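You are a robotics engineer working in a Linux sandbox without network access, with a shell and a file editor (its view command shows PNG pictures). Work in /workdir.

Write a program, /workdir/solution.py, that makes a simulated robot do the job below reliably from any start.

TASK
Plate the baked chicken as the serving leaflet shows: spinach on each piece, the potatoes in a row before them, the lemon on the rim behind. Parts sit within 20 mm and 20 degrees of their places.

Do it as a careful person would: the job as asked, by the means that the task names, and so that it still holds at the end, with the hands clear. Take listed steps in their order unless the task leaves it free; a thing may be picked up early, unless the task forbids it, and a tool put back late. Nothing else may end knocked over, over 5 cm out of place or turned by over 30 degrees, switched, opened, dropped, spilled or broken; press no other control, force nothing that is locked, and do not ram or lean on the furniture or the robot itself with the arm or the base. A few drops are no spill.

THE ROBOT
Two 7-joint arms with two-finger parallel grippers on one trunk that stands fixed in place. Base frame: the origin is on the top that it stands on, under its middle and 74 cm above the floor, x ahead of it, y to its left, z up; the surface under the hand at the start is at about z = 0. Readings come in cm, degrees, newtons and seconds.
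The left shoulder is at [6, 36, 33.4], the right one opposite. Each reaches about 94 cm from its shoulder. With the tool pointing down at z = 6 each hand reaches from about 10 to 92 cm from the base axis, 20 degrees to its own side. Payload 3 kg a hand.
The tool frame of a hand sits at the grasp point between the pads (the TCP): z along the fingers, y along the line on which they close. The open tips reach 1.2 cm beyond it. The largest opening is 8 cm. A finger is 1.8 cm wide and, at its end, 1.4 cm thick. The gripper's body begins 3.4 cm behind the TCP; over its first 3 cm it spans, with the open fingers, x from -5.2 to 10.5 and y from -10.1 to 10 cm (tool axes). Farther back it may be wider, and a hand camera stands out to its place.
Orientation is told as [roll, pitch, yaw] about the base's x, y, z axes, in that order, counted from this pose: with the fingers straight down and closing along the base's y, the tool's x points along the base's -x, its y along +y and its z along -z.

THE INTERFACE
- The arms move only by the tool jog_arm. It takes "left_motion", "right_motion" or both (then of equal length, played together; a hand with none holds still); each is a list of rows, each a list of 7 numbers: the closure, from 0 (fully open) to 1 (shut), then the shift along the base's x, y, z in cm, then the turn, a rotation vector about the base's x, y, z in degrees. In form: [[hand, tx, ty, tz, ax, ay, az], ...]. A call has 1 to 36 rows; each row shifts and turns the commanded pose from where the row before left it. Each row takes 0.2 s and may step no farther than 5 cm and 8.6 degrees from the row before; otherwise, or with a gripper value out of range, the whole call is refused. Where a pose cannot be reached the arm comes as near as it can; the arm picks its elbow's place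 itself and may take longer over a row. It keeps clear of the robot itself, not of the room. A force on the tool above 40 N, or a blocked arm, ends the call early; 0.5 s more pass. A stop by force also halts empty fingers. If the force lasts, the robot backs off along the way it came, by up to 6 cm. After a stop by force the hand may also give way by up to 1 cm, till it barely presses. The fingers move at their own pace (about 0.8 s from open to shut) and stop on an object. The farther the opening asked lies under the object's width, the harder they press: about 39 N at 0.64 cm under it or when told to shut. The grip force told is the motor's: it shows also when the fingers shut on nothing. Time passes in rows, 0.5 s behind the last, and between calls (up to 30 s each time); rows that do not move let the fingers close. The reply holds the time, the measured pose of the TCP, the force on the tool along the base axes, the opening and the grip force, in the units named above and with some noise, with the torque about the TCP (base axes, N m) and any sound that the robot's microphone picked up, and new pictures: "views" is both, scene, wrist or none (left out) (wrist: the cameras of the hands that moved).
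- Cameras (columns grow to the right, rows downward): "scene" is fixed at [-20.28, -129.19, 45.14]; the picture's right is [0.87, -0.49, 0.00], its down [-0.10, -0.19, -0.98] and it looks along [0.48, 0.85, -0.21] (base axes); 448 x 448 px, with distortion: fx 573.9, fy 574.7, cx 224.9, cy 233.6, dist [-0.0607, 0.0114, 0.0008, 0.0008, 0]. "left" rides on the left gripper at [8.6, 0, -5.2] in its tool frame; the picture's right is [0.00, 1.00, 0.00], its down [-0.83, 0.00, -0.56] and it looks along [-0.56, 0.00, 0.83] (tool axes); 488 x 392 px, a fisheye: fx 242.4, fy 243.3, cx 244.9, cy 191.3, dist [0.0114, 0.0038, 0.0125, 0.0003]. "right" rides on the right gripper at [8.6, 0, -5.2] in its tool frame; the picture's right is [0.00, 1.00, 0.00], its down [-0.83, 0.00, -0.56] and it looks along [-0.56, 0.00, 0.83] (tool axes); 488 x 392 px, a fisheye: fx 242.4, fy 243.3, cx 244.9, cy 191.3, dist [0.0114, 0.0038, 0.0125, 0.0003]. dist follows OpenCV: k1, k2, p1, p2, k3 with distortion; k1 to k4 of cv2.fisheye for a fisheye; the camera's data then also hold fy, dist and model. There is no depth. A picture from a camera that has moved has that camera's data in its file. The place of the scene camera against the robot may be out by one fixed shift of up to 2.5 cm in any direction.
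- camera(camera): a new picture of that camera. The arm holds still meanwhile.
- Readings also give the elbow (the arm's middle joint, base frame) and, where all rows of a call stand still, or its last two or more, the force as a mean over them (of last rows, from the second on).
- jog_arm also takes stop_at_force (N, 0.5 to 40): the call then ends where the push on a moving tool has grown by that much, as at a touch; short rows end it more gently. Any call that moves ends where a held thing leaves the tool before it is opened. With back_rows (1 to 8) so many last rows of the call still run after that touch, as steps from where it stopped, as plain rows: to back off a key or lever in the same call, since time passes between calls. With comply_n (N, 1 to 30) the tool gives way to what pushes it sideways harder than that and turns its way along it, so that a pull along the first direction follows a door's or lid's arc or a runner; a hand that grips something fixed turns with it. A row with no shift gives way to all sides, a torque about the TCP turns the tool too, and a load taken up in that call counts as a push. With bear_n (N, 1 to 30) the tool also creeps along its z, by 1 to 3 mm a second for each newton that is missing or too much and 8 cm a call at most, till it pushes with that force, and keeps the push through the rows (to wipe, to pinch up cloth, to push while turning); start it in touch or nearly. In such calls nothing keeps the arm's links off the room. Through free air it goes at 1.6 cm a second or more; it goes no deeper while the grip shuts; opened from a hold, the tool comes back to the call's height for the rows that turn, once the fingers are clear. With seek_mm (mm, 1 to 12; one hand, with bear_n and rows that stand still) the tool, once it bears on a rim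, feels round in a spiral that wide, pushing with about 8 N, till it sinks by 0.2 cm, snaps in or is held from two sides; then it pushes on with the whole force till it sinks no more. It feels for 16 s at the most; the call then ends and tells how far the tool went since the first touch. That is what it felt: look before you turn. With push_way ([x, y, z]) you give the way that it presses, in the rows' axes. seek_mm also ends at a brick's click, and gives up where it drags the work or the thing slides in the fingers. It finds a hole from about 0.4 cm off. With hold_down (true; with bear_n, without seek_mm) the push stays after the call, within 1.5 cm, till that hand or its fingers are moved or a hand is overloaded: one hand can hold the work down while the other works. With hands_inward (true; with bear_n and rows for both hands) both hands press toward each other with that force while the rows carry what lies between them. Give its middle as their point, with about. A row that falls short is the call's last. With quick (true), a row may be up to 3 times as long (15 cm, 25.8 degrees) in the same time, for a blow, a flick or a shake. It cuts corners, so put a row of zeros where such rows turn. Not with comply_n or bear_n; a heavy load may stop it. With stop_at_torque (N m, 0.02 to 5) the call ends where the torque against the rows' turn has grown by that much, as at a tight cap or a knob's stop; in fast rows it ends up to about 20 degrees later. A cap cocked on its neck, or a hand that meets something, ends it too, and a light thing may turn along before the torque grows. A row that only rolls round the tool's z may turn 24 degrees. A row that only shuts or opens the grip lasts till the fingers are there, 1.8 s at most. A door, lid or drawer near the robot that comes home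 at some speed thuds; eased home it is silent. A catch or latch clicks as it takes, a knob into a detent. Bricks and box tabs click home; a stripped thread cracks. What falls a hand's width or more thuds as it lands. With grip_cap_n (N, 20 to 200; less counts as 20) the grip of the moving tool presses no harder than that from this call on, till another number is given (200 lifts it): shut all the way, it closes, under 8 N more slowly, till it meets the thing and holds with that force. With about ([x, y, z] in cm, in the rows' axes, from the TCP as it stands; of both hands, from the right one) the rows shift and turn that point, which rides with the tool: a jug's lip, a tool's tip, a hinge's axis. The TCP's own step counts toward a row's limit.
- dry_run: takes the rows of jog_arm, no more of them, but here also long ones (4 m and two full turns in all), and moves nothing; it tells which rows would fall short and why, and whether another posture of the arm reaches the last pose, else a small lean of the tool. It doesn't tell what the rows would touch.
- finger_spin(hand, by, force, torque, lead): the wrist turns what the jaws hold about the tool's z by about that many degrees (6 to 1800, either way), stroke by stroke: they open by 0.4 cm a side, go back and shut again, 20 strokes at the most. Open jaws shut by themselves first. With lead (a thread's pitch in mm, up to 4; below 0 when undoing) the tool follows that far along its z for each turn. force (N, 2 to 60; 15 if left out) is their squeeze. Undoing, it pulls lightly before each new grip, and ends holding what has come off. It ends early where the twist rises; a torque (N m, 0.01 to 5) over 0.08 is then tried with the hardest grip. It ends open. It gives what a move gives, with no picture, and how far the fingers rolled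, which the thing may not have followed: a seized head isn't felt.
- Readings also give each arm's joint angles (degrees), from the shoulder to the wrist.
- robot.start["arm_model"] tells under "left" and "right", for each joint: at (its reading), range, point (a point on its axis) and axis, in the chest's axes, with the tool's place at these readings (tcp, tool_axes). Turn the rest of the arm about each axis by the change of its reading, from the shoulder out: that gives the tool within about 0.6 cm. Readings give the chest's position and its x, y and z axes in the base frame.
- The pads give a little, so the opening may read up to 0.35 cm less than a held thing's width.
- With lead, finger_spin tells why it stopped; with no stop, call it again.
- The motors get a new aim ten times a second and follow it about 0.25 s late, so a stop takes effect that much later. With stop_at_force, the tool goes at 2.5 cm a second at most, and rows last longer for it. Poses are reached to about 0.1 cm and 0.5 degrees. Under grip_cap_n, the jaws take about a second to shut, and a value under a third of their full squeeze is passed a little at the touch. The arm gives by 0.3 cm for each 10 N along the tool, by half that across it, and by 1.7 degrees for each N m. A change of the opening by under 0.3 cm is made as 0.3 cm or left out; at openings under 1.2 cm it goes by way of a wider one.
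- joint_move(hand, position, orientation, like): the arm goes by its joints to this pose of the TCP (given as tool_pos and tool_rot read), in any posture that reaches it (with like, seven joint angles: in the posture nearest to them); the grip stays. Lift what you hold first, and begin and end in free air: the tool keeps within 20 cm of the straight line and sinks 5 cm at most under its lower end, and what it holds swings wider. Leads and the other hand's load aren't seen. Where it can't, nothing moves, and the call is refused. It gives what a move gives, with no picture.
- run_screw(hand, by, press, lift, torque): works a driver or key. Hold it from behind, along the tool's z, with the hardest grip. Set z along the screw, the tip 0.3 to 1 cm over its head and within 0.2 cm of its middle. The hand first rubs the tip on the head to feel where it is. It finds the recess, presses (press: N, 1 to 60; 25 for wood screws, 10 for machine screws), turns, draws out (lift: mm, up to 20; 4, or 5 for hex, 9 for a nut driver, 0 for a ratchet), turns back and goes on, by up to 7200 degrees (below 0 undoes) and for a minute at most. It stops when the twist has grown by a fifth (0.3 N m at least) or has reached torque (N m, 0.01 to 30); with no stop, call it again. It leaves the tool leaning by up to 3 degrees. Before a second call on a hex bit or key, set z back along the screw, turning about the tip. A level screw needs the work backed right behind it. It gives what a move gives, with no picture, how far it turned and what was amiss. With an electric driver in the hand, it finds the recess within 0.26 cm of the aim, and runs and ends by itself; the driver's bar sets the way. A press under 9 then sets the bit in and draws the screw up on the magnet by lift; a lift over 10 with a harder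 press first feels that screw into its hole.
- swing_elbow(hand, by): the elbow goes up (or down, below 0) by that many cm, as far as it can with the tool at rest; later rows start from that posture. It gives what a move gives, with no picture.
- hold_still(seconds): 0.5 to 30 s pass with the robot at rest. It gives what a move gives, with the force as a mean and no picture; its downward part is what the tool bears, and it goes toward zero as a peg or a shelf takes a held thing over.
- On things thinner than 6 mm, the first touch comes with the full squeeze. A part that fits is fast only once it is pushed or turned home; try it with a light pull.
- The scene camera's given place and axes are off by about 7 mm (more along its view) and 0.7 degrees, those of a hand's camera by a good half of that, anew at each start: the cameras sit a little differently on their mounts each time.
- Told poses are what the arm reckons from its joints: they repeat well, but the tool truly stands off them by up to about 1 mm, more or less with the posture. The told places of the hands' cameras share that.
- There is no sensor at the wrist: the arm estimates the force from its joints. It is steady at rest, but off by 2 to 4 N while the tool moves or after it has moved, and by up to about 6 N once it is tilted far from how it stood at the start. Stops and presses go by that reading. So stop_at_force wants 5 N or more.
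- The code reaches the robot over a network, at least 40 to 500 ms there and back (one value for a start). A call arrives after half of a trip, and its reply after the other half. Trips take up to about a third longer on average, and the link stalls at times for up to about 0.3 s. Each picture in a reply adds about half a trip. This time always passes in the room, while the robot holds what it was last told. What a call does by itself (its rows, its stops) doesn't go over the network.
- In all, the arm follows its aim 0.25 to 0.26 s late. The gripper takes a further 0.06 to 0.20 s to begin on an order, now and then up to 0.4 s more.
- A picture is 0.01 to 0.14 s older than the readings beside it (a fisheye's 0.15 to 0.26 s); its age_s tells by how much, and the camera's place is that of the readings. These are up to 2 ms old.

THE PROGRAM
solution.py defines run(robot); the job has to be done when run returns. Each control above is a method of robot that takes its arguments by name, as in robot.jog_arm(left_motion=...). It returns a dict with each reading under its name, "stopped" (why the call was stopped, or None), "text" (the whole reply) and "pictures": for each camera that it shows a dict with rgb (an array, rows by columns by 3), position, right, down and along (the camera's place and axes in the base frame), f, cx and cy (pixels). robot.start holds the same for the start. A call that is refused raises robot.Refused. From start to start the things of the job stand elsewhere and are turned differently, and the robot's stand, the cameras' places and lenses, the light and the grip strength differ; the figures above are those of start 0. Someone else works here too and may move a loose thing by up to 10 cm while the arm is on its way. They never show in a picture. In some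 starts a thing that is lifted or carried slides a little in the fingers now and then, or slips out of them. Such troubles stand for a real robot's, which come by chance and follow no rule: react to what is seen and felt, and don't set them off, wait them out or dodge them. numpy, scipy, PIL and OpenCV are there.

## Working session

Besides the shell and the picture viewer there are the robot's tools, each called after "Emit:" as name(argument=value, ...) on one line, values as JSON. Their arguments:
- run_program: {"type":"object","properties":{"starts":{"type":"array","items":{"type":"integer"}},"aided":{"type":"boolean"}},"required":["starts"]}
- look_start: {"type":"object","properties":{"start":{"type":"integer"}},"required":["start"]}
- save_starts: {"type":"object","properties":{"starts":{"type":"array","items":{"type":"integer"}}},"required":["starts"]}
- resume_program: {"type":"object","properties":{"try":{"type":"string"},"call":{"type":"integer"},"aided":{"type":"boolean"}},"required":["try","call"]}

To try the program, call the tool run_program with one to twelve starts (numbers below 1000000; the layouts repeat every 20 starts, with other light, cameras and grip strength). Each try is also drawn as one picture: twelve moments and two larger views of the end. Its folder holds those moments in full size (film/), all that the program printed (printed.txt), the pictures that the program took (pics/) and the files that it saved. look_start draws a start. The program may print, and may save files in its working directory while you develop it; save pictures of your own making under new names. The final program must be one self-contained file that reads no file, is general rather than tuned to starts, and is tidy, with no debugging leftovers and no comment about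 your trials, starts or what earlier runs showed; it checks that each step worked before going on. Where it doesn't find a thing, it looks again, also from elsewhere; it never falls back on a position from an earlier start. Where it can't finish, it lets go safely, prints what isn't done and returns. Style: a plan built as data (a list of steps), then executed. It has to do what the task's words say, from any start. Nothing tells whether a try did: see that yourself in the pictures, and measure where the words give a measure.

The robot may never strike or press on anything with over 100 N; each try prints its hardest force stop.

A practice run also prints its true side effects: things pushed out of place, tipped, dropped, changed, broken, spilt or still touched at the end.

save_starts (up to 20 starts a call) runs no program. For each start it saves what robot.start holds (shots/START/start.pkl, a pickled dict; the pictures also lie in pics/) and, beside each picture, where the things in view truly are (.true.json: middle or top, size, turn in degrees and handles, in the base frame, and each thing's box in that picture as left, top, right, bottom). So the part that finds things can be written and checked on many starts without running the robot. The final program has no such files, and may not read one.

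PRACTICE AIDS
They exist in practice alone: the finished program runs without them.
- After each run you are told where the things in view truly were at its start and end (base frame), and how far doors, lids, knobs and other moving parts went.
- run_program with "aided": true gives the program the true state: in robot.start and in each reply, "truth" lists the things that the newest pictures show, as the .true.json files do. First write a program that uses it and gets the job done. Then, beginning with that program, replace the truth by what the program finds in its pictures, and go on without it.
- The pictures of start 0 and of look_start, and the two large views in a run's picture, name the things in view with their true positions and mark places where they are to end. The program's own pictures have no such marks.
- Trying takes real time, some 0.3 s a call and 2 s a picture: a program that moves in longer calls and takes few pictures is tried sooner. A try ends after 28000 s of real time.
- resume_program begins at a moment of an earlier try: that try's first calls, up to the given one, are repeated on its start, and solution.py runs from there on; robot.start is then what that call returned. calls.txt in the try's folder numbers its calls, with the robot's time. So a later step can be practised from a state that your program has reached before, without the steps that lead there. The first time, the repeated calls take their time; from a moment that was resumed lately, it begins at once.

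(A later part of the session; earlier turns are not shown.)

```bash
cd /workdir && sed -n 1,420p solution.py
```

```text
"""Plate the baked chicken as the serving leaflet shows.

Lengths are in cm and angles in degrees, in the base frame. A pose of a hand is the array
[x, y, z, roll, pitch, yaw]. Everything is found with the two hand cameras.
"""
import itertools
import math
from dataclasses import dataclass, replace

import cv2
import numpy as np
from scipy.ndimage import uniform_filter1d
from scipy.optimize import least_squares
from scipy.spatial.transform import Rotation


# ------------------------------------------------------------------ the things and the plan

@dataclass(frozen=True)
class Kind:
    """A kind of food. Its x axis runs along its length; it is gripped across its width."""
    name: str
    count: int
    half: tuple          # half length and half width
    corner: float        # radius of the outline's corners
    height: float
    repeat: int          # the turn after which it looks the same
    grip_width: float    # the opening at which the pads begin to press
    grip_heights: tuple  # of the TCP over its underside, best first
    grip_shifts: tuple   # of the TCP along the pads, best first


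CHICKEN = Kind('chicken', 2, (4.4, 2.3), 2.1, 2.6, 360, 4.58, (2.15, 2.45), (0, -0.8, 0.8))
SPINACH = Kind('spinach', 2, (1.8, 1.8), 1.8, 1.7, 15, 3.52, (1.6, 1.85), (0, -0.4, 0.4))
POTATO = Kind('potato', 3, (1.6, 1.6), 1.0, 2.5, 90, 3.13, (2.3, 1.9), (0,))
LEMON = Kind('lemon', 1, (3.0, 1.2), 1.1, 1.9, 360, 2.46, (1.2,), (0,))
KINDS = (CHICKEN, SPINACH, POTATO, LEMON)


@dataclass(frozen=True)
class Step:
    """Put a piece at a place, given as ahead of and to the left of the plate's middle."""
    name: str
    kind: Kind
    place: tuple
    allowance: tuple = (0, 0)  # how far it is aimed off that place, to leave room for the fingers
    turn: float = 0.0
    needs: tuple = ()


PLAN = [
    Step('right chicken', CHICKEN, (2.5, -3.0), (0.2, -0.45)),
    Step('left chicken', CHICKEN, (2.5, 3.0), (0.2, 0.45)),
    Step('right spinach', SPINACH, (2.5, -3.0), needs=('right chicken', 'left chicken')),
    Step('left spinach', SPINACH, (2.5, 3.0), needs=('right chicken', 'left chicken')),
    Step('left potato', POTATO, (-4.05, 3.9)),
    Step('right potato', POTATO, (-4.05, -3.9)),
    Step('middle potato', POTATO, (-5.3, 0.0)),
    Step('lemon', LEMON, (10.8, 0.0), (-0.4, 0), turn=-90.0),
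]


@dataclass(frozen=True)
class Vessel:
    """A rounded rectangular dish with an upright wall."""
    name: str
    half: tuple
    corner: float
    height: float
    wall: float   # from the outer edge to the inner face, at the top
    draft: float  # how much the inner face comes in for each cm down
    floor: float


PAN = Vessel('pan', (14.0, 11.0), 2.6, 3.5, 0.8, 0.15, 0.43)
TRAY = Vessel('tray', (12.0, 8.5), 1.4, 1.1, 0.55, 0.0, 0.43)
PLATE_RADIUS, PLATE_HEIGHT = 13.4, 2.3
PLATE = Vessel('plate', (PLATE_RADIUS,) * 2, PLATE_RADIUS, PLATE_HEIGHT, 0.0, 0.0, 0.65)
PLATE_PROFILE = ((6.7, 7.4, 8.45, 9.4, PLATE_RADIUS), (0.65, 0.9, 1.52, 1.85, PLATE_HEIGHT))
LEAFLET = 'leaflet'
LEAFLET_HALF_WIDTH, LEAFLET_HEIGHT, LEAFLET_LEAN = 21.0, 26.5, 0.506
LEAFLET_DEPTH = 20.0  # of its stand; the room's wall may begin right behind that


def turned(xy, angle):
    """Points of the plane, turned about the origin."""
    c, s = math.cos(math.radians(angle)), math.sin(math.radians(angle))
    return np.asarray(xy, float) @ np.array([[c, s], [-s, c]])


def wrapped(angle, period=360):
    return (angle + period / 2) % period - period / 2


def length(vectors):
    return np.linalg.norm(vectors, axis=-1)


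def at_height(xy, z):
    return np.concatenate([xy, np.broadcast_to(z, xy.shape[:-1])[..., None]], -1)


@dataclass(frozen=True, eq=False)
class Spot:
    """Where a thing lies and how it is turned."""
    xy: np.ndarray
    yaw: float

    def local(self, xy):
        return turned(np.asarray(xy)[..., :2] - self.xy, -self.yaw)

    def world(self, xy):
        return turned(xy, self.yaw) + self.xy

    def outside(self, shape, xy):
        """How far points are outside the outline of a Kind or Vessel lying here."""
        q = np.abs(self.local(xy)) - shape.half + shape.corner
        return length(np.maximum(q, 0)) + np.minimum(q.max(-1), 0) - shape.corner


@dataclass(frozen=True, eq=False)
class Food(Spot):
    kind: Kind
    z: float = 0.0        # of its underside
    slope: float = 0.0    # of what it lies on, across its width
    tilt: float = 0.0     # about the line of the grip, for a piece that is to be tipped over

    def rides_on(self, other):
        return self.z > other.z + 1.5 and other.outside(other.kind, self.xy) < 0

    def overlaps(self, other):
        """Whether the two would fill much the same room."""
        return abs(self.z - other.z) < 1.5 and other.outside(other.kind, self.xy) < 0.35 * self.kind.half[1]


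def outline(shape, count):
    """Points round the outline of a Kind or Vessel in its own axes, with their outward normals."""
    angles = np.linspace(0, 2 * np.pi, count, endpoint=False)
    normals = np.stack([np.cos(angles), np.sin(angles)], -1)
    straight = np.array(shape.half) - shape.corner
    return np.sign(normals.round(6)) * straight + shape.corner * normals, normals


def lump(half, taper, boxiness, height):
    """Points on a rounded lump that narrows toward +x."""
    def boxy(values, power):
        return np.sign(values) * np.abs(values) ** (2 / power)

    angles = np.linspace(0, 2 * np.pi, 24, endpoint=False)
    x, y = boxy(np.cos(angles), boxiness), boxy(np.sin(angles), boxiness)
    ring = np.stack([x, y * (1 - taper * x)], -1) * half
    return np.vstack([at_height(ring * boxy(math.cos(up), 2.7), height / 2 * (1 + boxy(math.sin(up), 2.7)))
                      for up in np.radians([-60, -30, 0, 30, 60])])


def wedge(half, angle):
    """Points on a wedge that lies on one cut face, its straight edge along x and its rind to +y."""
    (a, b), arc = half, np.linspace(-np.pi / 2, np.pi / 2, 17)
    return np.array([[a * math.sin(t), 2 * b * math.cos(t) * math.cos(turn) - b, 2 * b * math.cos(t) * math.sin(turn) + 0.1]
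                     for t in arc for turn in np.radians(np.linspace(0, angle, 4))])


BODIES = {CHICKEN: lump((4.4, 2.3), 0.15, 2.15, 2.6), SPINACH: lump((1.82, 1.82), 0.0, 2.0, 1.7),
          POTATO: lump((1.55, 1.55), 0.0, 2.55, 2.45), LEMON: wedge((2.95, 1.15), 48)}


def food_shape(food, lift=0.0):
    """Points on a piece as it lies, or lifted by so much."""
    body = BODIES[food.kind]
    return at_height(food.world(body[:, :2]), body[:, 2] + food.z + lift)


def gap(beside, above):
    """The distance from an upright block, given how far points are beside and above it."""
    return np.where((beside > 0) & (above > 0), np.hypot(beside, above), np.maximum(beside, above))


class Scene:
    """What is known of the table top."""

    def __init__(self):
        self.dishes = {}
        self.leaflet = None  # the middle of its foot, facing along -x
        self.foods = []

    @property
    def plate(self):
        """Its yaw is the way from the potatoes' side to the lemon's."""
        return self.dishes.get(PLATE)

    @property
    def vessels(self):
        return {dish: spot for dish, spot in self.dishes.items() if dish is not PLATE}

    def missing(self):
        return [dish for dish in (PLATE, PAN, TRAY) if dish not in self.dishes]

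    def floor(self, xy):
        """The height of the table or of the dish under these points."""
        xy = np.asarray(xy)[..., :2]
        z = np.zeros(xy.shape[:-1])
        for vessel, spot in self.vessels.items():
            z = np.where(spot.outside(vessel, xy) < -vessel.wall, vessel.floor, z)
        if self.plate is not None:
            r = length(xy - self.plate.xy)
            z = np.where(r < PLATE_RADIUS, np.interp(r, *PLATE_PROFILE), z)
        return z

    def resting(self, kind, xy, yaw):
        """A piece as it lies at this place; spinach may lie on chicken."""
        spot = Spot(np.asarray(xy, float), yaw)
        for under in self.foods:
            if kind is SPINACH and under.kind is CHICKEN and under.outside(CHICKEN, spot.xy) < -0.3:
                return Food(spot.xy, yaw, kind, under.z + CHICKEN.height)
        feet = 0.7 * np.array(kind.half) * [[1, 0], [-1, 0], [0, 1], [0, -1]]
        z = self.floor(spot.world(feet))
        slope = math.degrees(math.atan2(z[2] - z[3], 2 * feet[2, 1]))
        return Food(spot.xy, yaw, kind, max(z[:2].mean(), z[2:].mean()), slope)

    def leaflet_gap(self, points):
        (x, y), z = self.leaflet.local(points).T, points[:, 2]
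        before = (LEAFLET_LEAN * z - x) / math.hypot(1, LEAFLET_LEAN)
        return gap(gap(before, np.abs(y) - LEAFLET_HALF_WIDTH), z - LEAFLET_HEIGHT)

    def may_show(self, food, eye):
        """Whether a piece can lie there and be seen: not within the pan's wall, and not through the leaflet."""
        pan = self.dishes.get(PAN)
        if pan is not None and abs(pan.outside(PAN, food.xy) + 0.9) < 0.9:
            return False
        return self.leaflet is None or self.leaflet_gap(np.linspace(eye, [*food.xy, food.z + 1], 30)).min() > 0

    def room(self, points, skip=None):
        """How far the nearest of these points is from walls, food and the leaflet."""
        z = points[:, 2]
        gaps = [np.array([10.0])]
        for vessel, spot in self.vessels.items():
            out = spot.outside(vessel, points)
            inner = -vessel.wall - vessel.draft * np.maximum(vessel.height - z, 0)
            gaps.append(gap(np.maximum(out, inner - out), z - vessel.height))
        if self.plate is not None:
            out = length(points[:, :2] - self.plate.xy) - PLATE_RADIUS
            gaps.append(gap(out, z - PLATE_HEIGHT)[out > 0])
        if self.leaflet is not None:
            gaps += [self.leaflet_gap(points), self.leaflet.xy[0] + LEAFLET_DEPTH - points[:, 0]]
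        for food in self.foods:
            if skip is None or not (food is skip or food.rides_on(skip)):
                gaps.append(gap(food.outside(food.kind, points), z - food.z - food.kind.height))
        return float(np.concatenate(gaps).min())

    def headroom(self, points):
        """How far the lowest of these points is above the table or the dish under it."""
        return float((points[:, 2] - self.floor(points)).min())

    def on_plate(self, food):
        return length(food.xy - self.plate.xy) < PLATE_RADIUS

    def under(self, food):
        return next((other for other in self.foods if food.rides_on(other)), None)

    def nearest(self, kind, xy):
        pieces = [food for food in self.foods if food.kind is kind]
        return min(pieces, key=lambda food: length(food.xy - xy), default=None)

    def exchange(self, old, new):
        self.foods = [food for food in self.foods if food is not old] + [new] * (new is not None)

    def aim(self, step):
        """The piece of a step as it is to be laid; spinach goes on the middle of its chicken."""
        xy = self.plate.world(np.add(step.place, step.allowance))
        food = self.resting(step.kind, xy, self.plate.yaw + step.turn)
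        under = self.under(food)
        return food if under is None else replace(food, xy=under.xy)

    def served(self, step, reach, turn):
        """The piece that lies within this reach and turn of a step's place, or None."""
        for food in self.foods:
            if (food.kind is step.kind and length(self.plate.local(food.xy) - step.place) < reach
                    and abs(wrapped(food.yaw - self.plate.yaw - step.turn, food.kind.repeat)) < turn
                    and (food.kind is not SPINACH or self.under(food))):
                return food
        return None


# ------------------------------------------------------------------ pictures

FIELD_OF_VIEW = 62.0  # degrees off the camera's axis that the lens shows
PALM_ROW = 333        # the palm hides the rows from here on


@dataclass(frozen=True)
class Camera:
    """How a camera truly sits (shift and turn in its own axes), and the gains that make white white."""
    mount: tuple = (0.0,) * 6
    gains: tuple = (1.0,) * 3


class Picture:
    """A picture from a hand camera. What the hand or its load hides is NaN."""

    def __init__(self, data, camera, hidden):
        self.data, self.hidden = data, hidden
        self.position, self.axes = self.mounted(camera.mount)
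        rows, columns = np.indices(data['rgb'].shape[:2])
        blind = np.uint8((np.hypot(columns - data['cx'], rows - data['cy']) > data['f'] * math.radians(FIELD_OF_VIEW))
                         | (rows >= PALM_ROW))
        for points in hidden:
            cv2.fillConvexPoly(blind, cv2.convexHull(np.int32(self.pixels(points))), 1)
        self.rgb = np.float32(np.minimum(data['rgb'] * np.array(camera.gains) / 255, min(camera.gains)))
        self.rgb[cv2.dilate(blind, np.ones((9, 9))) > 0] = np.nan

    def through(self, camera):
        """The same picture, read with another idea of its camera."""
        return Picture(self.data, camera, self.hidden)

    def mounted(self, mount):
        """The camera's position and axes if it sits like this."""
        told = np.array([self.data[axis] for axis in ('right', 'down', 'along')], float)
        turn = Rotation.from_rotvec(mount[3:], degrees=True).as_matrix()
        return self.data['position'] + np.dot(mount[:3], told), turn @ told

    def pixels(self, points):
        x, y, z = np.moveaxis((points - self.position) @ self.axes.T, -1, 0)
        aside = np.hypot(x, y) + 1e-9
        angle = np.arctan2(aside, z)
        scale = angle * np.polyval([*self.data['dist'][::-1], 1], np.minimum(angle, 1.4) ** 2) / aside
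        return np.stack([self.data['cx'] + self.data['f'] * scale * x,
                         self.data['cy'] + self.data['fy'] * scale * y], -1)

    def colours(self, points):
        """The colours at a grid of points in the room."""
        return cv2.remap(self.rgb, np.float32(self.pixels(points)), None, cv2.INTER_LINEAR, borderValue=(np.nan,) * 3)

    def flattened(self, points, z):
        """Where the lines of sight through points cross a height."""
        eye = self.position
        return eye[:2] + (points[..., :2] - eye[:2]) * (z - eye[2]) / (points[..., 2:] - eye[2])

    def slant(self, xy):
        """How far a place is from straight under the camera, for each cm of the camera's height."""
        return length(xy - self.position[:2]) / self.position[2]


def grid(middle, half, step):
    """A square of points round a middle; x grows with the rows and y with the columns."""
    steps = step * np.arange(-round(half / step), round(half / step) + 1)
    return np.stack(np.meshgrid(steps, steps, indexing='ij'), -1) + middle


def blurred(image, cells):
    return cv2.GaussianBlur(image, (0, 0), cells)


def hue_and_saturation(rgb):
    red, green, blue = np.moveaxis(rgb, -1, 0)
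    most, least = np.maximum(np.maximum(red, green), blue), np.minimum(np.minimum(red, green), blue)
    return np.degrees(np.arctan2(math.sqrt(3) * (green - blue), 2 * red - green - blue)), (most - least) / (most + 0.03)


# ------------------------------------------------------------------ matching outlines

@dataclass(frozen=True, eq=False)
class Looks:
    """What a thing looks like."""
    body: np.ndarray
    level: float         # the height of its outline over its underside
    hues: tuple          # where its colour fades in and out; empty for white and steel
    depths: tuple        # how far in from its outline that colour is tested
    turns: range         # the ways it may lie
    sure: float          # the score from which it counts as found
    grain: float = 0.0   # how rough its surface looks at least

    @property
    def span(self):
        return 1.25 * length(self.body[:, :2]).max() + 1.0


def rim(half, corner, height):
    return at_height(outline(Vessel('', half, corner, height, 0, 0, 0), 120)[0], height)


EDGE_RADIUS, EDGE_HEIGHT = 13.27, 2.2  # of the plate, as it shows
LEAFLET_FOOT = np.array([[LEAFLET_LEAN * z, y, z] for y in (-LEAFLET_HALF_WIDTH, LEAFLET_HALF_WIDTH) for z in (0, 3)])
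LOOKS = {
    CHICKEN: Looks(BODIES[CHICKEN], 1.3, (18, 24, 34, 41), (0.4, 0.9, 1.5), range(0, 360, 10), 0.98, 0.8),
    SPINACH: Looks(BODIES[SPINACH], 0.85, (45, 54, 100, 120), (0.4, 0.9, 1.4), range(1), 1.0),
    POTATO: Looks(BODIES[POTATO], 1.25, (24, 31, 44, 70), (0.4, 0.8, 1.2), range(0, 90, 30), 1.12),
    LEMON: Looks(BODIES[LEMON], 0.6, (35, 42, 60, 70), (0.3, 0.6), range(0, 360, 15), 1.2),
    PLATE: Looks(rim((EDGE_RADIUS,) * 2, EDGE_RADIUS, EDGE_HEIGHT), EDGE_HEIGHT, (), (0.4, 1.0), range(1), 0.9),
    PAN: Looks(rim(PAN.half, PAN.corner, PAN.height), PAN.height, (), (0.4,), range(0, 180, 3), 1.0),
    TRAY: Looks(rim(TRAY.half, TRAY.corner, TRAY.height), TRAY.height, (), (0.9, 1.5), range(0, 180, 3), 1.08),
    LEAFLET: Looks(LEAFLET_FOOT, 0.0, (), (0.4, 1.0), range(-20, 21, 2), 0.7),
}
PROBES = 96   # points round an outline
BLOOM = 0.18  # how far glare may eat into an outline


class Chart:
    """A square of a picture, laid flat at one height, with its edges and colours."""

    def __init__(self, picture, middle, half, z, step):
        self.picture, self.points, self.z, self.step = picture, grid(middle, half, step), z, step
        rgb = blurred(picture.colours(at_height(self.points, z)), 0.8)
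        red, green, blue = np.moveaxis(np.log(rgb + 0.1), -1, 0)
        gx, gy = np.gradient([green, 3 * (red - green), 1.5 * (green - blue)], step, axis=(1, 2))
        self.seen = np.isfinite(gx[0] + gy[0])
        xx, yy, xy = np.nan_to_num([(gx * gx).sum(0), (gy * gy).sum(0), (gx * gy).sum(0)])
        self.grain = blurred(xx + yy, 2.5)
        self.edges = np.dstack([xx - yy, 2 * xy]) / (self.grain + 0.1)[..., None]
        self.hue, self.saturation = hue_and_saturation(np.nan_to_num(rgb))

    def layers(self, looks):
        """The edges as doubled directions, and how well the colour suits a thing."""
        if not looks.hues:
            return np.float32(np.dstack([self.edges, np.interp(self.saturation, (0.12, 0.3), (1, 0)) * self.seen]))
        tint = np.interp(self.hue, looks.hues, (0, 1, 1, 0)) * np.interp(self.saturation, (0.08, 0.2), (0, 1))
        return np.float32(np.dstack([self.edges, tint * np.minimum((self.grain + 1e-3) / (looks.grain + 1e-3), 1)]))

    def probes(self, looks, spot, z):
        """For a thing lying at a spot: rings of points, counted from the spot, on its outline, just
        inside, outside and farther inside it; and the doubled direction of the outline at each."""
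```

```bash
cd /workdir && grep -n -B1 -A1 '#D$' src/*.py | cut -c1-200
```

```text
src/2_vision.py-194-    score = edge * min(inside / 0.3, 1) + 0.5 * inside - 0.25 * outside
src/2_vision.py:195:    FEAT.update(edge=edge, tin=inside, tout=outside)  #D
src/2_vision.py-196-    return Sighting(points[row, column], yaws[turn], scores.max(), score, seen.mean())
src/2_vision.py:197:FEAT = {}  #D
src/2_vision.py-198-
--
src/2_vision.py-272-        camera = replace(camera, mount=tuple(values[:6]))
src/2_vision.py:273:    FEAT.update(bleed=values[8], cost=np.mean(np.log1p(misfit(values) ** 2)))  #D
src/2_vision.py-274-    return camera, values[6:8]
--
src/2_vision.py-334-        food, sighting = refitted(scene, picture, guess, 0.8, 12)
src/2_vision.py:335:        ALL.append((food, sighting, known, dict(FEAT), []))  #D
src/2_vision.py-336-        if sighting.shown < 0.65:
--
src/2_vision.py-340-    return [food for _, food in sorted(found, key=lambda item: -item[0])]
src/2_vision.py:341:ALL = []  #D
src/2_vision.py-342-
--
src/2_vision.py-362-        seen, sighting = refitted(scene, picture, food, reach, turn)
src/2_vision.py:363:        ALL.append((seen, sighting, True, dict(FEAT), []))  #D
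src/2_vision.py-364-        near = length(seen.xy - food.xy) < 0.9 and abs(seen.yaw - food.yaw) < (46 if food.kind is POTATO else 13)
--
src/4_job.py-46-            if self.readings['stopped']:
src/4_job.py:47:                LOG('stop', self.readings['stopped'][:70], self.pose(hand).round(1))  #D
src/4_job.py-48-                return False
--
src/4_job.py-55-        miss = self.pose(hand) - poses[-1]
src/4_job.py:56:        if not (length(miss[:3]) < 0.8 and length(miss[3:]) < 4): LOG('miss', miss.round(1))  #D
src/4_job.py-57-        return length(miss[:3]) < 0.8 and length(miss[3:]) < 4
--
src/4_job.py-74-            return False
src/4_job.py:75:        if 'every row is in reach' not in reply['text']: LOG('dry', reply['text'][:150])  #D
src/4_job.py-76-        return 'every row is in reach' in reply['text']
--
src/4_job.py-88-            self.set_opening(hand, opening, **options)
src/4_job.py:89:        LOG('pinch %.2f %.2f/%.1f' % (self.asked[hand], self.opening(hand), self.squeeze(hand)))  #D
src/4_job.py-90-
--
src/4_job.py-143-        if way is None:
src/4_job.py:144:            LOG('noroute', start.round(0), goal.round(0))  #D
src/4_job.py-145-            return False
--
src/4_job.py-155-            if self.hands.twist(hand) > 25 and length(self.hands.pose(hand)[:3] - self.rest_pose(hand)[:3]) < 5:
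src/4_job.py:156:                LOG('untwist', self.hands.readings[hand + '_joint angles'])  #D
src/4_job.py-157-                self.hands.untwist(hand, self.rest_pose(hand))
--
src/4_job.py-163-        reply = self.robot.camera(camera=hand)
src/4_job.py:164:        KEEP(self, hand, reply)  #D
src/4_job.py-165-        pose, opening = self.hands.pose(hand), self.hands.opening(hand)
--
src/4_job.py-187-            observe_food(self.scene, picture, hints)
src/4_job.py:188:            SEEN(self)  #D
src/4_job.py-189-
--
src/4_job.py-220-                camera, xy = calibrated(pictures, xy)
src/4_job.py:221:                LOG('cal', np.round(camera.mount, 2), FEAT['cost'])  #D
src/4_job.py-222-                pictures = [picture.through(camera) for picture in pictures]
--
src/4_job.py-313-        if seen is None:
src/4_job.py:314:            LOG('gone')  #D
src/4_job.py-315-            return None
src/4_job.py:316:        LOG('seen', (seen.xy - move.food.xy).round(2), seen.yaw - move.food.yaw)  #D
src/4_job.py-317-        self.scene.exchange(move.food, seen)
--
src/4_job.py-338-                self.hands.set_opening(hand, 0.0, 6)
src/4_job.py:339:                LOG('pinch shut %.2f/%.1f' % (self.hands.opening(hand), self.hands.squeeze(hand)))  #D
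src/4_job.py-340-        return self.hands.holds(hand, kind)
--
src/4_job.py-347-            level = self.hands.pose(hand)[2] - move.food.z
src/4_job.py:348:            LOG('press z %.2f' % (level + move.food.z - way[0][2]), self.hands.readings[hand + '_contact_force'])  #D
src/4_job.py-349-            way = [np.r_[pose[:2], level + station.z, pose[3:]] for pose, station in zip(way, (*move.stations, move.goal))]
--
src/4_job.py-371-        seen = confirmed(self.scene, picture, under)
src/4_job.py:372:        LOG('under', seen and (seen.xy - under.xy).round(2), '%.2f %.2f' % (ALL[-1][1].score, ALL[-1][1].shown))  #D
src/4_job.py-373-        return seen and replace(move.goal, xy=seen.xy)
--
src/4_job.py-379-            self.hands.move(hand, [end + [0, 0, 0.08, 0, 0, 0]], 0.2, stop_at_force=TOUCH)
src/4_job.py:380:        LOG('put %.2f/%.1f' % (self.hands.opening(hand), self.hands.squeeze(hand)))  #D
src/4_job.py-381-
--
src/4_job.py-388-        if not self.hover(move):
src/4_job.py:389:            LOG('lost', self.hands.opening(hand), self.hands.squeeze(hand))  #D
src/4_job.py-390-            return False
--
src/4_job.py-392-        if goal is None:
src/4_job.py:393:            LOG('back')  #D
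src/4_job.py-394-        if goal is not None or self.hover(replace(move, goal=move.food)):
--
src/4_job.py-413-        """Makes a move, then looks at what came of it. Gives the place where the hand left the piece."""
src/4_job.py:414:        LOG(step and step.name, planned.hold.hand, planned.hold.way, 'slide' * bool(planned.stations), planned.hold.pose(planned.food).round(1), planned.hold.pose(planned.goal).round(
src/4_job.py-415-        self.tried.append(planned)
--
src/4_job.py-443-        high = move and self.hands.pose(hand)[2] > move.hold.pose(move.food)[2] + 0.35
src/4_job.py:444:        LOG('felt', move and self.hands.pose(hand)[2] - move.hold.pose(move.food)[2])  #D
src/4_job.py-445-        self.let_go(hand, 0.0)
--
src/4_job.py-482-                continue
src/4_job.py:483:            LOG('noplan', step.name)  #D
src/4_job.py-484-            stuck += 1
--
src/4_job.py-516-    job = Job(robot)
src/4_job.py:517:    GUARD(job)  #D
src/4_job.py-518-    try:
--
src/4_job.py-524-    print('Not done: ' + ', '.join(undone) if undone else 'The dish is plated.')
src/4_job.py:525:    FINISH(job)  #D
```

```bash
cd /workdir && sed -n 420,800p solution.py
```

```text
        inside, outside and farther inside it; and the doubled direction of the outline at each."""
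        body = at_height(spot.world(looks.body[:, :2]), looks.body[:, 2] + z)
        hull = cv2.convexHull(np.float32(self.picture.flattened(body, self.z) - spot.xy))[:, 0]
        hull = np.vstack([hull, hull[:1]])
        way = np.r_[0, np.cumsum(length(np.diff(hull, axis=0)))]
        ring = np.stack([np.interp(np.arange(PROBES) * way[-1] / PROBES, way, part) for part in hull.T], -1)
        outward = turned(np.roll(ring, -1, 0) - np.roll(ring, 1, 0), -90)
        outward /= length(outward)[:, None]
        rings = np.array([ring - depth * outward for depth in (0, BLOOM, -0.5, *looks.depths)])
        x, y = outward.T
        return np.clip(rings, -looks.span, looks.span), np.stack([x * x - y * y, 2 * x * y], -1)

    def scores(self, looks, xy, z, yaws, stride=1):
        """How well a thing fits at each yaw and point, with the outline that it shows at xy; and these points."""
        layers, step = self.layers(looks), self.step * stride
        if stride > 1:
            layers = np.ascontiguousarray(blurred(layers, stride / 2)[::stride, ::stride])
        most, scores = round(looks.span / step), []
        for yaw in yaws:
            rings, ways = self.probes(looks, Spot(xy, yaw), z)
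            cells = np.int32(np.round(rings / step)) + most
            kernel = np.zeros((2 * most + 1, 2 * most + 1, 3), np.float32)
            np.add.at(kernel[..., :2], tuple(cells[0].T), ways)
            np.add.at(kernel[..., 2], tuple(cells[2].T), -0.35)
            np.add.at(kernel[..., 2], tuple(cells[3:].T), 0.7 / len(looks.depths))
            scores.append(cv2.matchTemplate(layers, kernel / PROBES, cv2.TM_CCORR))
        return np.array(scores), self.points[::stride, ::stride][most:-most, most:-most]

    def peaks(self, looks):
        """The spots where a thing fits best, the best first."""
        scores, points = self.scores(looks, self.picture.position[:2], self.z - looks.level, looks.turns, 2)
        best = scores.max(0)
        peaks = np.argwhere((best == cv2.dilate(best, np.ones((9, 9)))) & (best > 0.6 * looks.sure))
        return [Spot(points[row, column], looks.turns[scores[:, row, column].argmax()])
                for row, column in sorted(peaks, key=lambda peak: -best[tuple(peak)])]


@dataclass(frozen=True, eq=False)
class Sighting(Spot):
    fit: float    # how closely the outline fits; tells one place and turn from another
    score: float  # how much of the outline and colour is there
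    shown: float  # the share of the outline that is in view


def sighted(picture, looks, xy, z, yaws, reach, step=0.1):
    """A thing fitted closely to a picture, within reach of a point."""
    chart = Chart(picture, xy, looks.span + reach, z + looks.level, step)
    scores, points = chart.scores(looks, xy, z, yaws)
    turn, row, column = np.unravel_index(scores.argmax(), scores.shape)
    rings, ways = chart.probes(looks, Spot(xy, yaws[turn]), z)
    cells = tuple(np.moveaxis(np.int32(np.round((points[row, column] + rings - chart.points[0, 0]) / step)), -1, 0))
    layers, seen = chart.layers(looks)[cells], chart.seen[cells].all(0)
    edge = uniform_filter1d((layers[:2, :, :2] * ways).sum(-1), PROBES // 12, mode='wrap').max(0)
    edge, inside, outside = (values[seen].sum() / max(seen.sum(), 1)
                             for values in (np.minimum(edge, 1), layers[3:, :, 2].mean(0), layers[2, :, 2]))
    score = edge * min(inside / 0.3, 1) + 0.5 * inside - 0.25 * outside
    return Sighting(points[row, column], yaws[turn], scores.max(), score, seen.mean())


# ------------------------------------------------------------------ finding the dishes

# How thickly the plate's rim is printed, from 0 to 9, in steps of 5 degrees from its far side on.
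PLATE_PRINT = '126787300543001111136756873767768575873448886446963224327324578654569882'


def found_dish(picture, dish, step=0.1):
    """A dish, or the leaflet, that is in full view; else None."""
    looks = LOOKS[dish]
    chart = Chart(picture, picture.position[:2], 0.6 * picture.position[2] + looks.span, looks.level, 0.16)
    for spot in chart.peaks(looks)[:2]:
        turns = spot.yaw + np.arange(-2, 2.1, 0.5) if len(looks.turns) > 1 else [0.0]
        sighting = sighted(picture, looks, spot.xy, 0.0, turns, 1.5, step)
        if sighting.score > looks.sure and sighting.shown > 0.7:
            return sighting
    return None


def plate_heading(picture, xy):
    """The way from the plate's thickest flowers to its far side, from how the print runs round its rim."""
    angles = np.arange(360)
    ring = np.arange(8.6, 12.8, 0.1)[:, None, None] * np.stack([np.cos(np.radians(angles)), np.sin(np.radians(angles))], -1)
    rgb = picture.colours(at_height(ring + xy, np.interp(length(ring), *PLATE_PROFILE)))
    grey = np.float32(np.where(hue_and_saturation(rgb)[1] < 0.25, rgb[..., 1] + 0.02, 1))
    ink = np.sqrt(np.mean(1 - grey / cv2.morphologyEx(grey, cv2.MORPH_CLOSE, np.ones((9, 5))), 0))
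    pattern = np.interp(angles, angles[::5], [int(digit) for digit in PLATE_PRINT], period=360)
    return wrapped(float(np.argmax([np.roll(pattern - pattern.mean(), angle) @ ink for angle in angles])))


def rim_points(picture, xy, reach):
    """Points where the white of the plate ends, within reach of where its rim is thought to be."""
    ring, outward = outline(PLATE, 160)
    steps = np.linspace(-reach, reach, 25)
    rgb = picture.colours(at_height(xy + ring[:, None] + steps[:, None] * outward[:, None], EDGE_HEIGHT))
    fall = -np.gradient(cv2.GaussianBlur(2 * rgb[..., 2] - rgb[..., 0], (5, 1), 0), steps, axis=1)
    seen, fall = np.isfinite(fall).all(1), np.nan_to_num(fall)
    peak = 1 + fall[:, 1:-1].argmax(1)
    before, top, after = (fall[np.arange(len(ring)), peak + k] for k in (-1, 0, 1))
    between_steps = np.clip((after - before) / (4 * top - 2 * before - 2 * after + 1e-9), -1, 1)
    offsets = steps[peak] + (steps[1] - steps[0]) * between_steps
    return at_height(xy + ring + offsets[:, None] * outward, EDGE_HEIGHT)[seen & (top > 0.25)]


def white_gains(pictures, xy):
    """The gains that make the plate's well grey."""
    well = at_height(grid(xy, 5.0, 0.25), PLATE.floor)
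    colours = np.vstack([picture.through(Camera()).colours(well).reshape(-1, 3) for picture in pictures])
    colours = colours[np.ptp(colours, axis=1) < 0.5]
    colours = colours[colours.max(1) <= max(0.94, np.percentile(colours.max(1), 10))]
    return np.median(colours.mean(1, keepdims=True) / (colours + 1e-3), 0)


def calibrated(pictures, xy):
    """The camera whose pictures agree best on one round, white plate; and the middle of that plate."""
    camera = Camera(gains=tuple(white_gains(pictures, xy)))
    values = np.r_[np.zeros(6), xy, 0.0]
    for reach in (1.5, 0.6, 0.4):
        pictures = [picture.through(camera) for picture in pictures]
        sights = [(rim_points(picture, values[6:8], reach) - picture.position) @ picture.axes.T for picture in pictures]

        def misfit(values):
            mount, middle, bleed = values[:6], values[6:8], values[8]
            parts = [mount / [0.3, 0.3, 0.5, 0.4, 0.4, 0.4], [bleed / 0.2]]
            for picture, sight in zip(pictures, sights):
                position, axes = picture.mounted(mount)
                rays = sight @ axes
                points = position + rays * (EDGE_HEIGHT - position[2]) / rays[:, 2:]
                pixels = (length(points[:, :2] - middle) - EDGE_RADIUS) / length(sight) * picture.data['f']
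                parts.append(2 * (pixels - bleed))
            return np.concatenate(parts)

        values = least_squares(misfit, values, loss='cauchy').x
        camera = replace(camera, mount=tuple(values[:6]))
    return camera, values[6:8]


def dish_in_place(picture, dish, spot):
    """A known dish fitted anew; the same if too little of it shows; None if it is no longer there."""
    looks = LOOKS[dish]
    sighting = sighted(picture, looks, spot.xy, 0.0, spot.yaw + np.array([0] if dish is PLATE else [-0.5, 0, 0.5]), 0.5)
    if sighting.shown > 0.4 and sighting.score < 0.65 * looks.sure:
        return None
    return sighting if sighting.shown > 0.8 and sighting.score > looks.sure else spot


def observe_dishes(scene, picture):
    """Follows the dishes under the camera, and looks for those that are missing."""
    for dish, spot in list(scene.dishes.items()):
        if picture.slant(spot.xy) < 0.5:
            scene.dishes[dish] = dish_in_place(picture, dish, spot)
            if scene.dishes[dish] is None:
                del scene.dishes[dish]
    for dish in scene.missing():
        seen = found_dish(picture, dish)
        if seen:
            scene.dishes[dish] = Spot(seen.xy, plate_heading(picture, seen.xy)) if dish is PLATE else seen


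# ------------------------------------------------------------------ finding the food

STEEP = 0.6    # the slant up to which food is looked for
DOUBT = 0.2    # by how much a piece may fall short of its score where one is expected


def lying_at(scene, picture, kind, spot, z):
    """The piece that lies where the line of sight through a spot at a height meets something to lie on."""
    for level in np.arange(5.0, 0.4, -0.25):
        food = scene.resting(kind, picture.flattened(np.r_[spot.xy, z], level), spot.yaw)
        if food.z + LOOKS[kind].level >= level:
            break
    return food


def refitted(scene, picture, food, reach, turn):
    """A piece fitted to a picture within some reach and turn of a guess, and how it showed."""
    kind = food.kind
    turns = {SPINACH: [0], POTATO: range(-45, 45, 5)}.get(kind, range(-turn, turn + 1, 3))
    sighting = sighted(picture, LOOKS[kind], food.xy, food.z, food.yaw + np.array(turns), reach)
    return scene.resting(kind, sighting.xy, sighting.yaw), sighting


def sightings(scene, picture, chart, kind, hints):
    """The pieces of a kind that show under the camera, the surest first. One that is known or hinted
    at is taken on less evidence; a known one stays as it was if too little of its place shows."""
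    looks, eye = LOOKS[kind], picture.position
    expected = [food for food in (*scene.foods, *hints) if food.kind is kind and picture.slant(food.xy) < STEEP]
    peaks = (lying_at(scene, picture, kind, spot, chart.z) for spot in chart.peaks(looks))
    fresh = (food for food in peaks if picture.slant(food.xy) < STEEP and scene.may_show(food, eye))
    guesses, found = expected + list(itertools.islice(fresh, kind.count + 2)), []
    if kind is CHICKEN:
        guesses += [replace(food, yaw=food.yaw + 180) for food in guesses[len(expected):]]
    for guess in guesses:
        known = guess in expected
        food, sighting = refitted(scene, picture, guess, 0.8, 12)
        if sighting.shown < 0.65:
            found += [(0.0, guess)] * (guess in scene.foods)
        elif sighting.score > looks.sure - DOUBT * known and scene.may_show(food, eye):
            found.append((sighting.fit + 0.1 * known, food))
    return [food for _, food in sorted(found, key=lambda item: -item[0])]


def observe_food(scene, picture, hints=()):
    """Brings the food under the camera up to date."""
    chart = Chart(picture, picture.position[:2], STEEP * picture.position[2] + 7, 1.7, 0.11)
    for kind in KINDS:
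        found, taken = sightings(scene, picture, chart, kind, hints), []
        scene.foods = [food for food in scene.foods if food.kind is not kind or picture.slant(food.xy) >= STEEP]
        settled = [food for food in scene.foods if KINDS.index(food.kind) < KINDS.index(kind)]
        for food in found:
            if len(taken) < kind.count and not any(food.overlaps(other) for other in settled + taken):
                taken.append(food)
        scene.foods = [food for food in scene.foods
                       if food.kind is not kind or not any(food.overlaps(other) for other in taken)] + taken


def confirmed(scene, picture, food):
    """The piece as it is seen from close by; None if it is not where it was thought to be.
    A wide fit can stray where the hand hides a part, so a narrow one has the last word."""
    for reach, turn, doubt in ((1.5, 21, DOUBT), (0.4, 6, 0.0)):
        seen, sighting = refitted(scene, picture, food, reach, turn)
        near = length(seen.xy - food.xy) < 0.9 and abs(seen.yaw - food.yaw) < (46 if food.kind is POTATO else 13)
        if near and sighting.score > LOOKS[food.kind].sure - doubt:
            return seen
    return None


# ------------------------------------------------------------------ the hands' shape and reach

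SHOULDERS = {'left': np.array([6.0, 36.0, 33.4]), 'right': np.array([6.0, -36.0, 33.4])}
SIDES = {'left': 1, 'right': -1}
OTHER = {'left': 'right', 'right': 'left'}
WIDE_OPEN, FINGERTIP = 8.0, 1.2
CAMERA = np.array([8.6, 0.0, -5.2])
FINGER = np.array([[x, share * thickness, z]
                   for z, thickness in ((FINGERTIP, 1.4), (0.3, 1.45), (-0.6, 1.5), (-1.4, 2.0), (-2.2, 2.6))
                   for x in (-0.9, 0, 0.9) for share in (0, 0.5, 1)])
KNUCKLE = np.array([*itertools.product((-1.2, 1.2), (0, 3.2), (-3.4,))])
PALM = np.array([*itertools.product((-2.2, 0, 2.2), np.linspace(-10.1, 10.1, 25), (-3.4,)),
                 *itertools.product((-2.8, 2.8), (-10.1, 10.1), (-6.5, -10)),
                 *itertools.product((-5.3, -3.7), (-1.7, 0, 1.7), (-4.2, -8)),
                 *itertools.product((7.5, 9, 10.6), (-1.3, 0, 1.3), (-4.6, -7)),
                 *itertools.product((-7, 7), (-7, 7), (-24,))])


def tool_axes(pose):
    return Rotation.from_euler('xyz', pose[3:], degrees=True).as_matrix() * [-1, 1, -1]


def placed(points, pose):
    return points @ tool_axes(pose).T + pose[:3]


def hand_shape(opening):
    """Points on the fingers, the palm and the wrist, in the tool's axes."""
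    finger = FINGER + [0, opening / 2, 0]
    return np.vstack([finger, finger * [1, -1, 1], PALM])


def withdrawn(pose, distance):
    """The pose drawn back along the fingers."""
    return np.r_[pose[:3] - distance * tool_axes(pose)[:, 2], pose[3:]]


def raised_to(pose, z):
    return withdrawn(pose, (z - pose[2]) / -tool_axes(pose)[2, 2])


def wrist_middle(hand, pose):
    """The yaw at which the last joint is in the middle of its range."""
    x, y, _ = withdrawn(pose, 20.7)[:3] - SHOULDERS[hand]
    return math.degrees(math.atan2(y, x)) - 45 * SIDES[hand]


def unwound(hand, pose):
    """The pose with its yaw counted as the last joint turns."""
    middle = wrist_middle(hand, pose)
    return np.r_[pose[:5], middle + wrapped(pose[5] - middle)]


def in_reach(hand, pose):
    """Whether the arm gets there with its elbow up and away from the other arm."""
    axis = tool_axes(pose)[:, 2]
    to_shoulder = SHOULDERS[hand] - (pose[:3] - 20.7 * axis)
    along = to_shoulder @ axis
    span = math.hypot(along, length(to_shoulder - along * axis) - 8.8)
    return (21.4 < span < 70 and abs(pose[5] - wrist_middle(hand, pose)) < 152
            and length(pose[:2] - SHOULDERS[OTHER[hand]][:2]) > 27)


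def hands_near(xy):
    return sorted(SHOULDERS, key=lambda hand: length(xy - SHOULDERS[hand][:2]))


def between(poses, step, turn):
    """The poses after the first, with more in between so that no step is longer than given."""
    filled = []
    for a, b in zip(poses, poses[1:]):
        count = max(1, math.ceil(length(b[:3] - a[:3]) / step), math.ceil(np.abs(b[3:] - a[3:]).sum() / turn))
        filled += [a + (b - a) * k / count for k in range(1, count + 1)]
    return filled


# ------------------------------------------------------------------ planning moves

HOVER = 6.0         # how far a hand stays back before it goes in
RELEASE_GAP = 0.35  # how far each finger stands off a piece that it has let go
SPARES = (0.7, 0.45, 0.25)  # how far each finger may stand off a piece on the way in
LEAST_ROOM, FAIR_ROOM, AMPLE_ROOM = 0.18, 0.35, 0.6
PITCHES = (0, 10, 20, 28, 36, -10, -20)
TIPS = (56, -56)  # enough for a potato on its side to fall flat
NUDGES = ((0, 0.5), (0, -0.5), (-0.5, 0), (0.5, 0), (-0.4, 0.4), (-0.4, -0.4))  # for a place that is tight


@dataclass(frozen=True)
class Hold:
    """How a hand meets a piece: 'pinch' grips it, 'cage' pushes it about between loose
    fingers, 'press' drags it under the shut fingertips."""
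    hand: str
    way: str
    turn: float
    pitch: float
    shift: float
    height: float
    opening: float = 0.0

    def pose(self, food):
        yaw = food.yaw + self.turn
        xy = food.xy + turned([self.shift, 0], yaw)
        if self.way == 'cage':
            xy = xy + turned([0, 0.25], food.yaw)
        roll = food.slope * math.cos(math.radians(self.turn)) if food.kind is LEMON else 0.0
        xy = xy + turned([0, -self.height * math.sin(math.radians(roll))], yaw)
        return unwound(self.hand, np.r_[xy, food.z + self.height, roll, self.pitch + food.tilt, yaw])

    def width(self, kind):
        """The width of a piece between the pads; a potato is wider across its corners."""
        return kind.grip_width + 0.2 * (kind is POTATO) * math.sin(math.radians(2 * self.turn)) ** 2

    def release(self, kind):
        return 0.0 if self.way == 'press' else 2 * (kind.half[1] + RELEASE_GAP)


@dataclass(frozen=True)
class Move:
    """Take a piece to a goal: through the air, or along its floor by way of some stations."""
    food: Food
    goal: Food
    hold: Hold
    stations: tuple = ()

    def load(self):
        """Points on the piece in the hand, in the tool's axes."""
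        taken = self.hold.pose(self.food)
        return (food_shape(self.food) - taken[:3]) @ tool_axes(taken)

    def repeats(self, other):
        """Whether it goes about the same piece, still in the same place, in much the same way."""
        apart = self.food.yaw + self.hold.turn - other.food.yaw - other.hold.turn
        return (self.hold.way == other.hold.way and bool(self.stations) == bool(other.stations)
                and length(self.food.xy - other.food.xy) < 0.7
                and (self.hold.way != 'pinch' or abs(wrapped(apart, 180)) < 30))

    def slide_route(self):
        start = self.hold.pose(self.food)
        return [np.r_[self.hold.pose(station)[:2], start[2:5], start[5] + station.yaw - self.food.yaw]
                for station in (self.food, *self.stations, self.goal)]


class Planner:
    """Chooses holds and routes that keep the hand clear of everything in the scene."""

    def __init__(self, scene):
        self.scene = scene

    def free(self, hand, pose, shape, margin, skip=None):
        points = placed(shape, pose)
        return (in_reach(hand, pose) and self.scene.headroom(points) > margin
                and self.scene.room(points, skip) > margin)

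    def route(self, hand, start, goal, shape, margin=1.0, skip=None):
        """Poses that lead to the goal: straight, or turning at a place with room for that."""
        z = max(start[2], goal[2])
```

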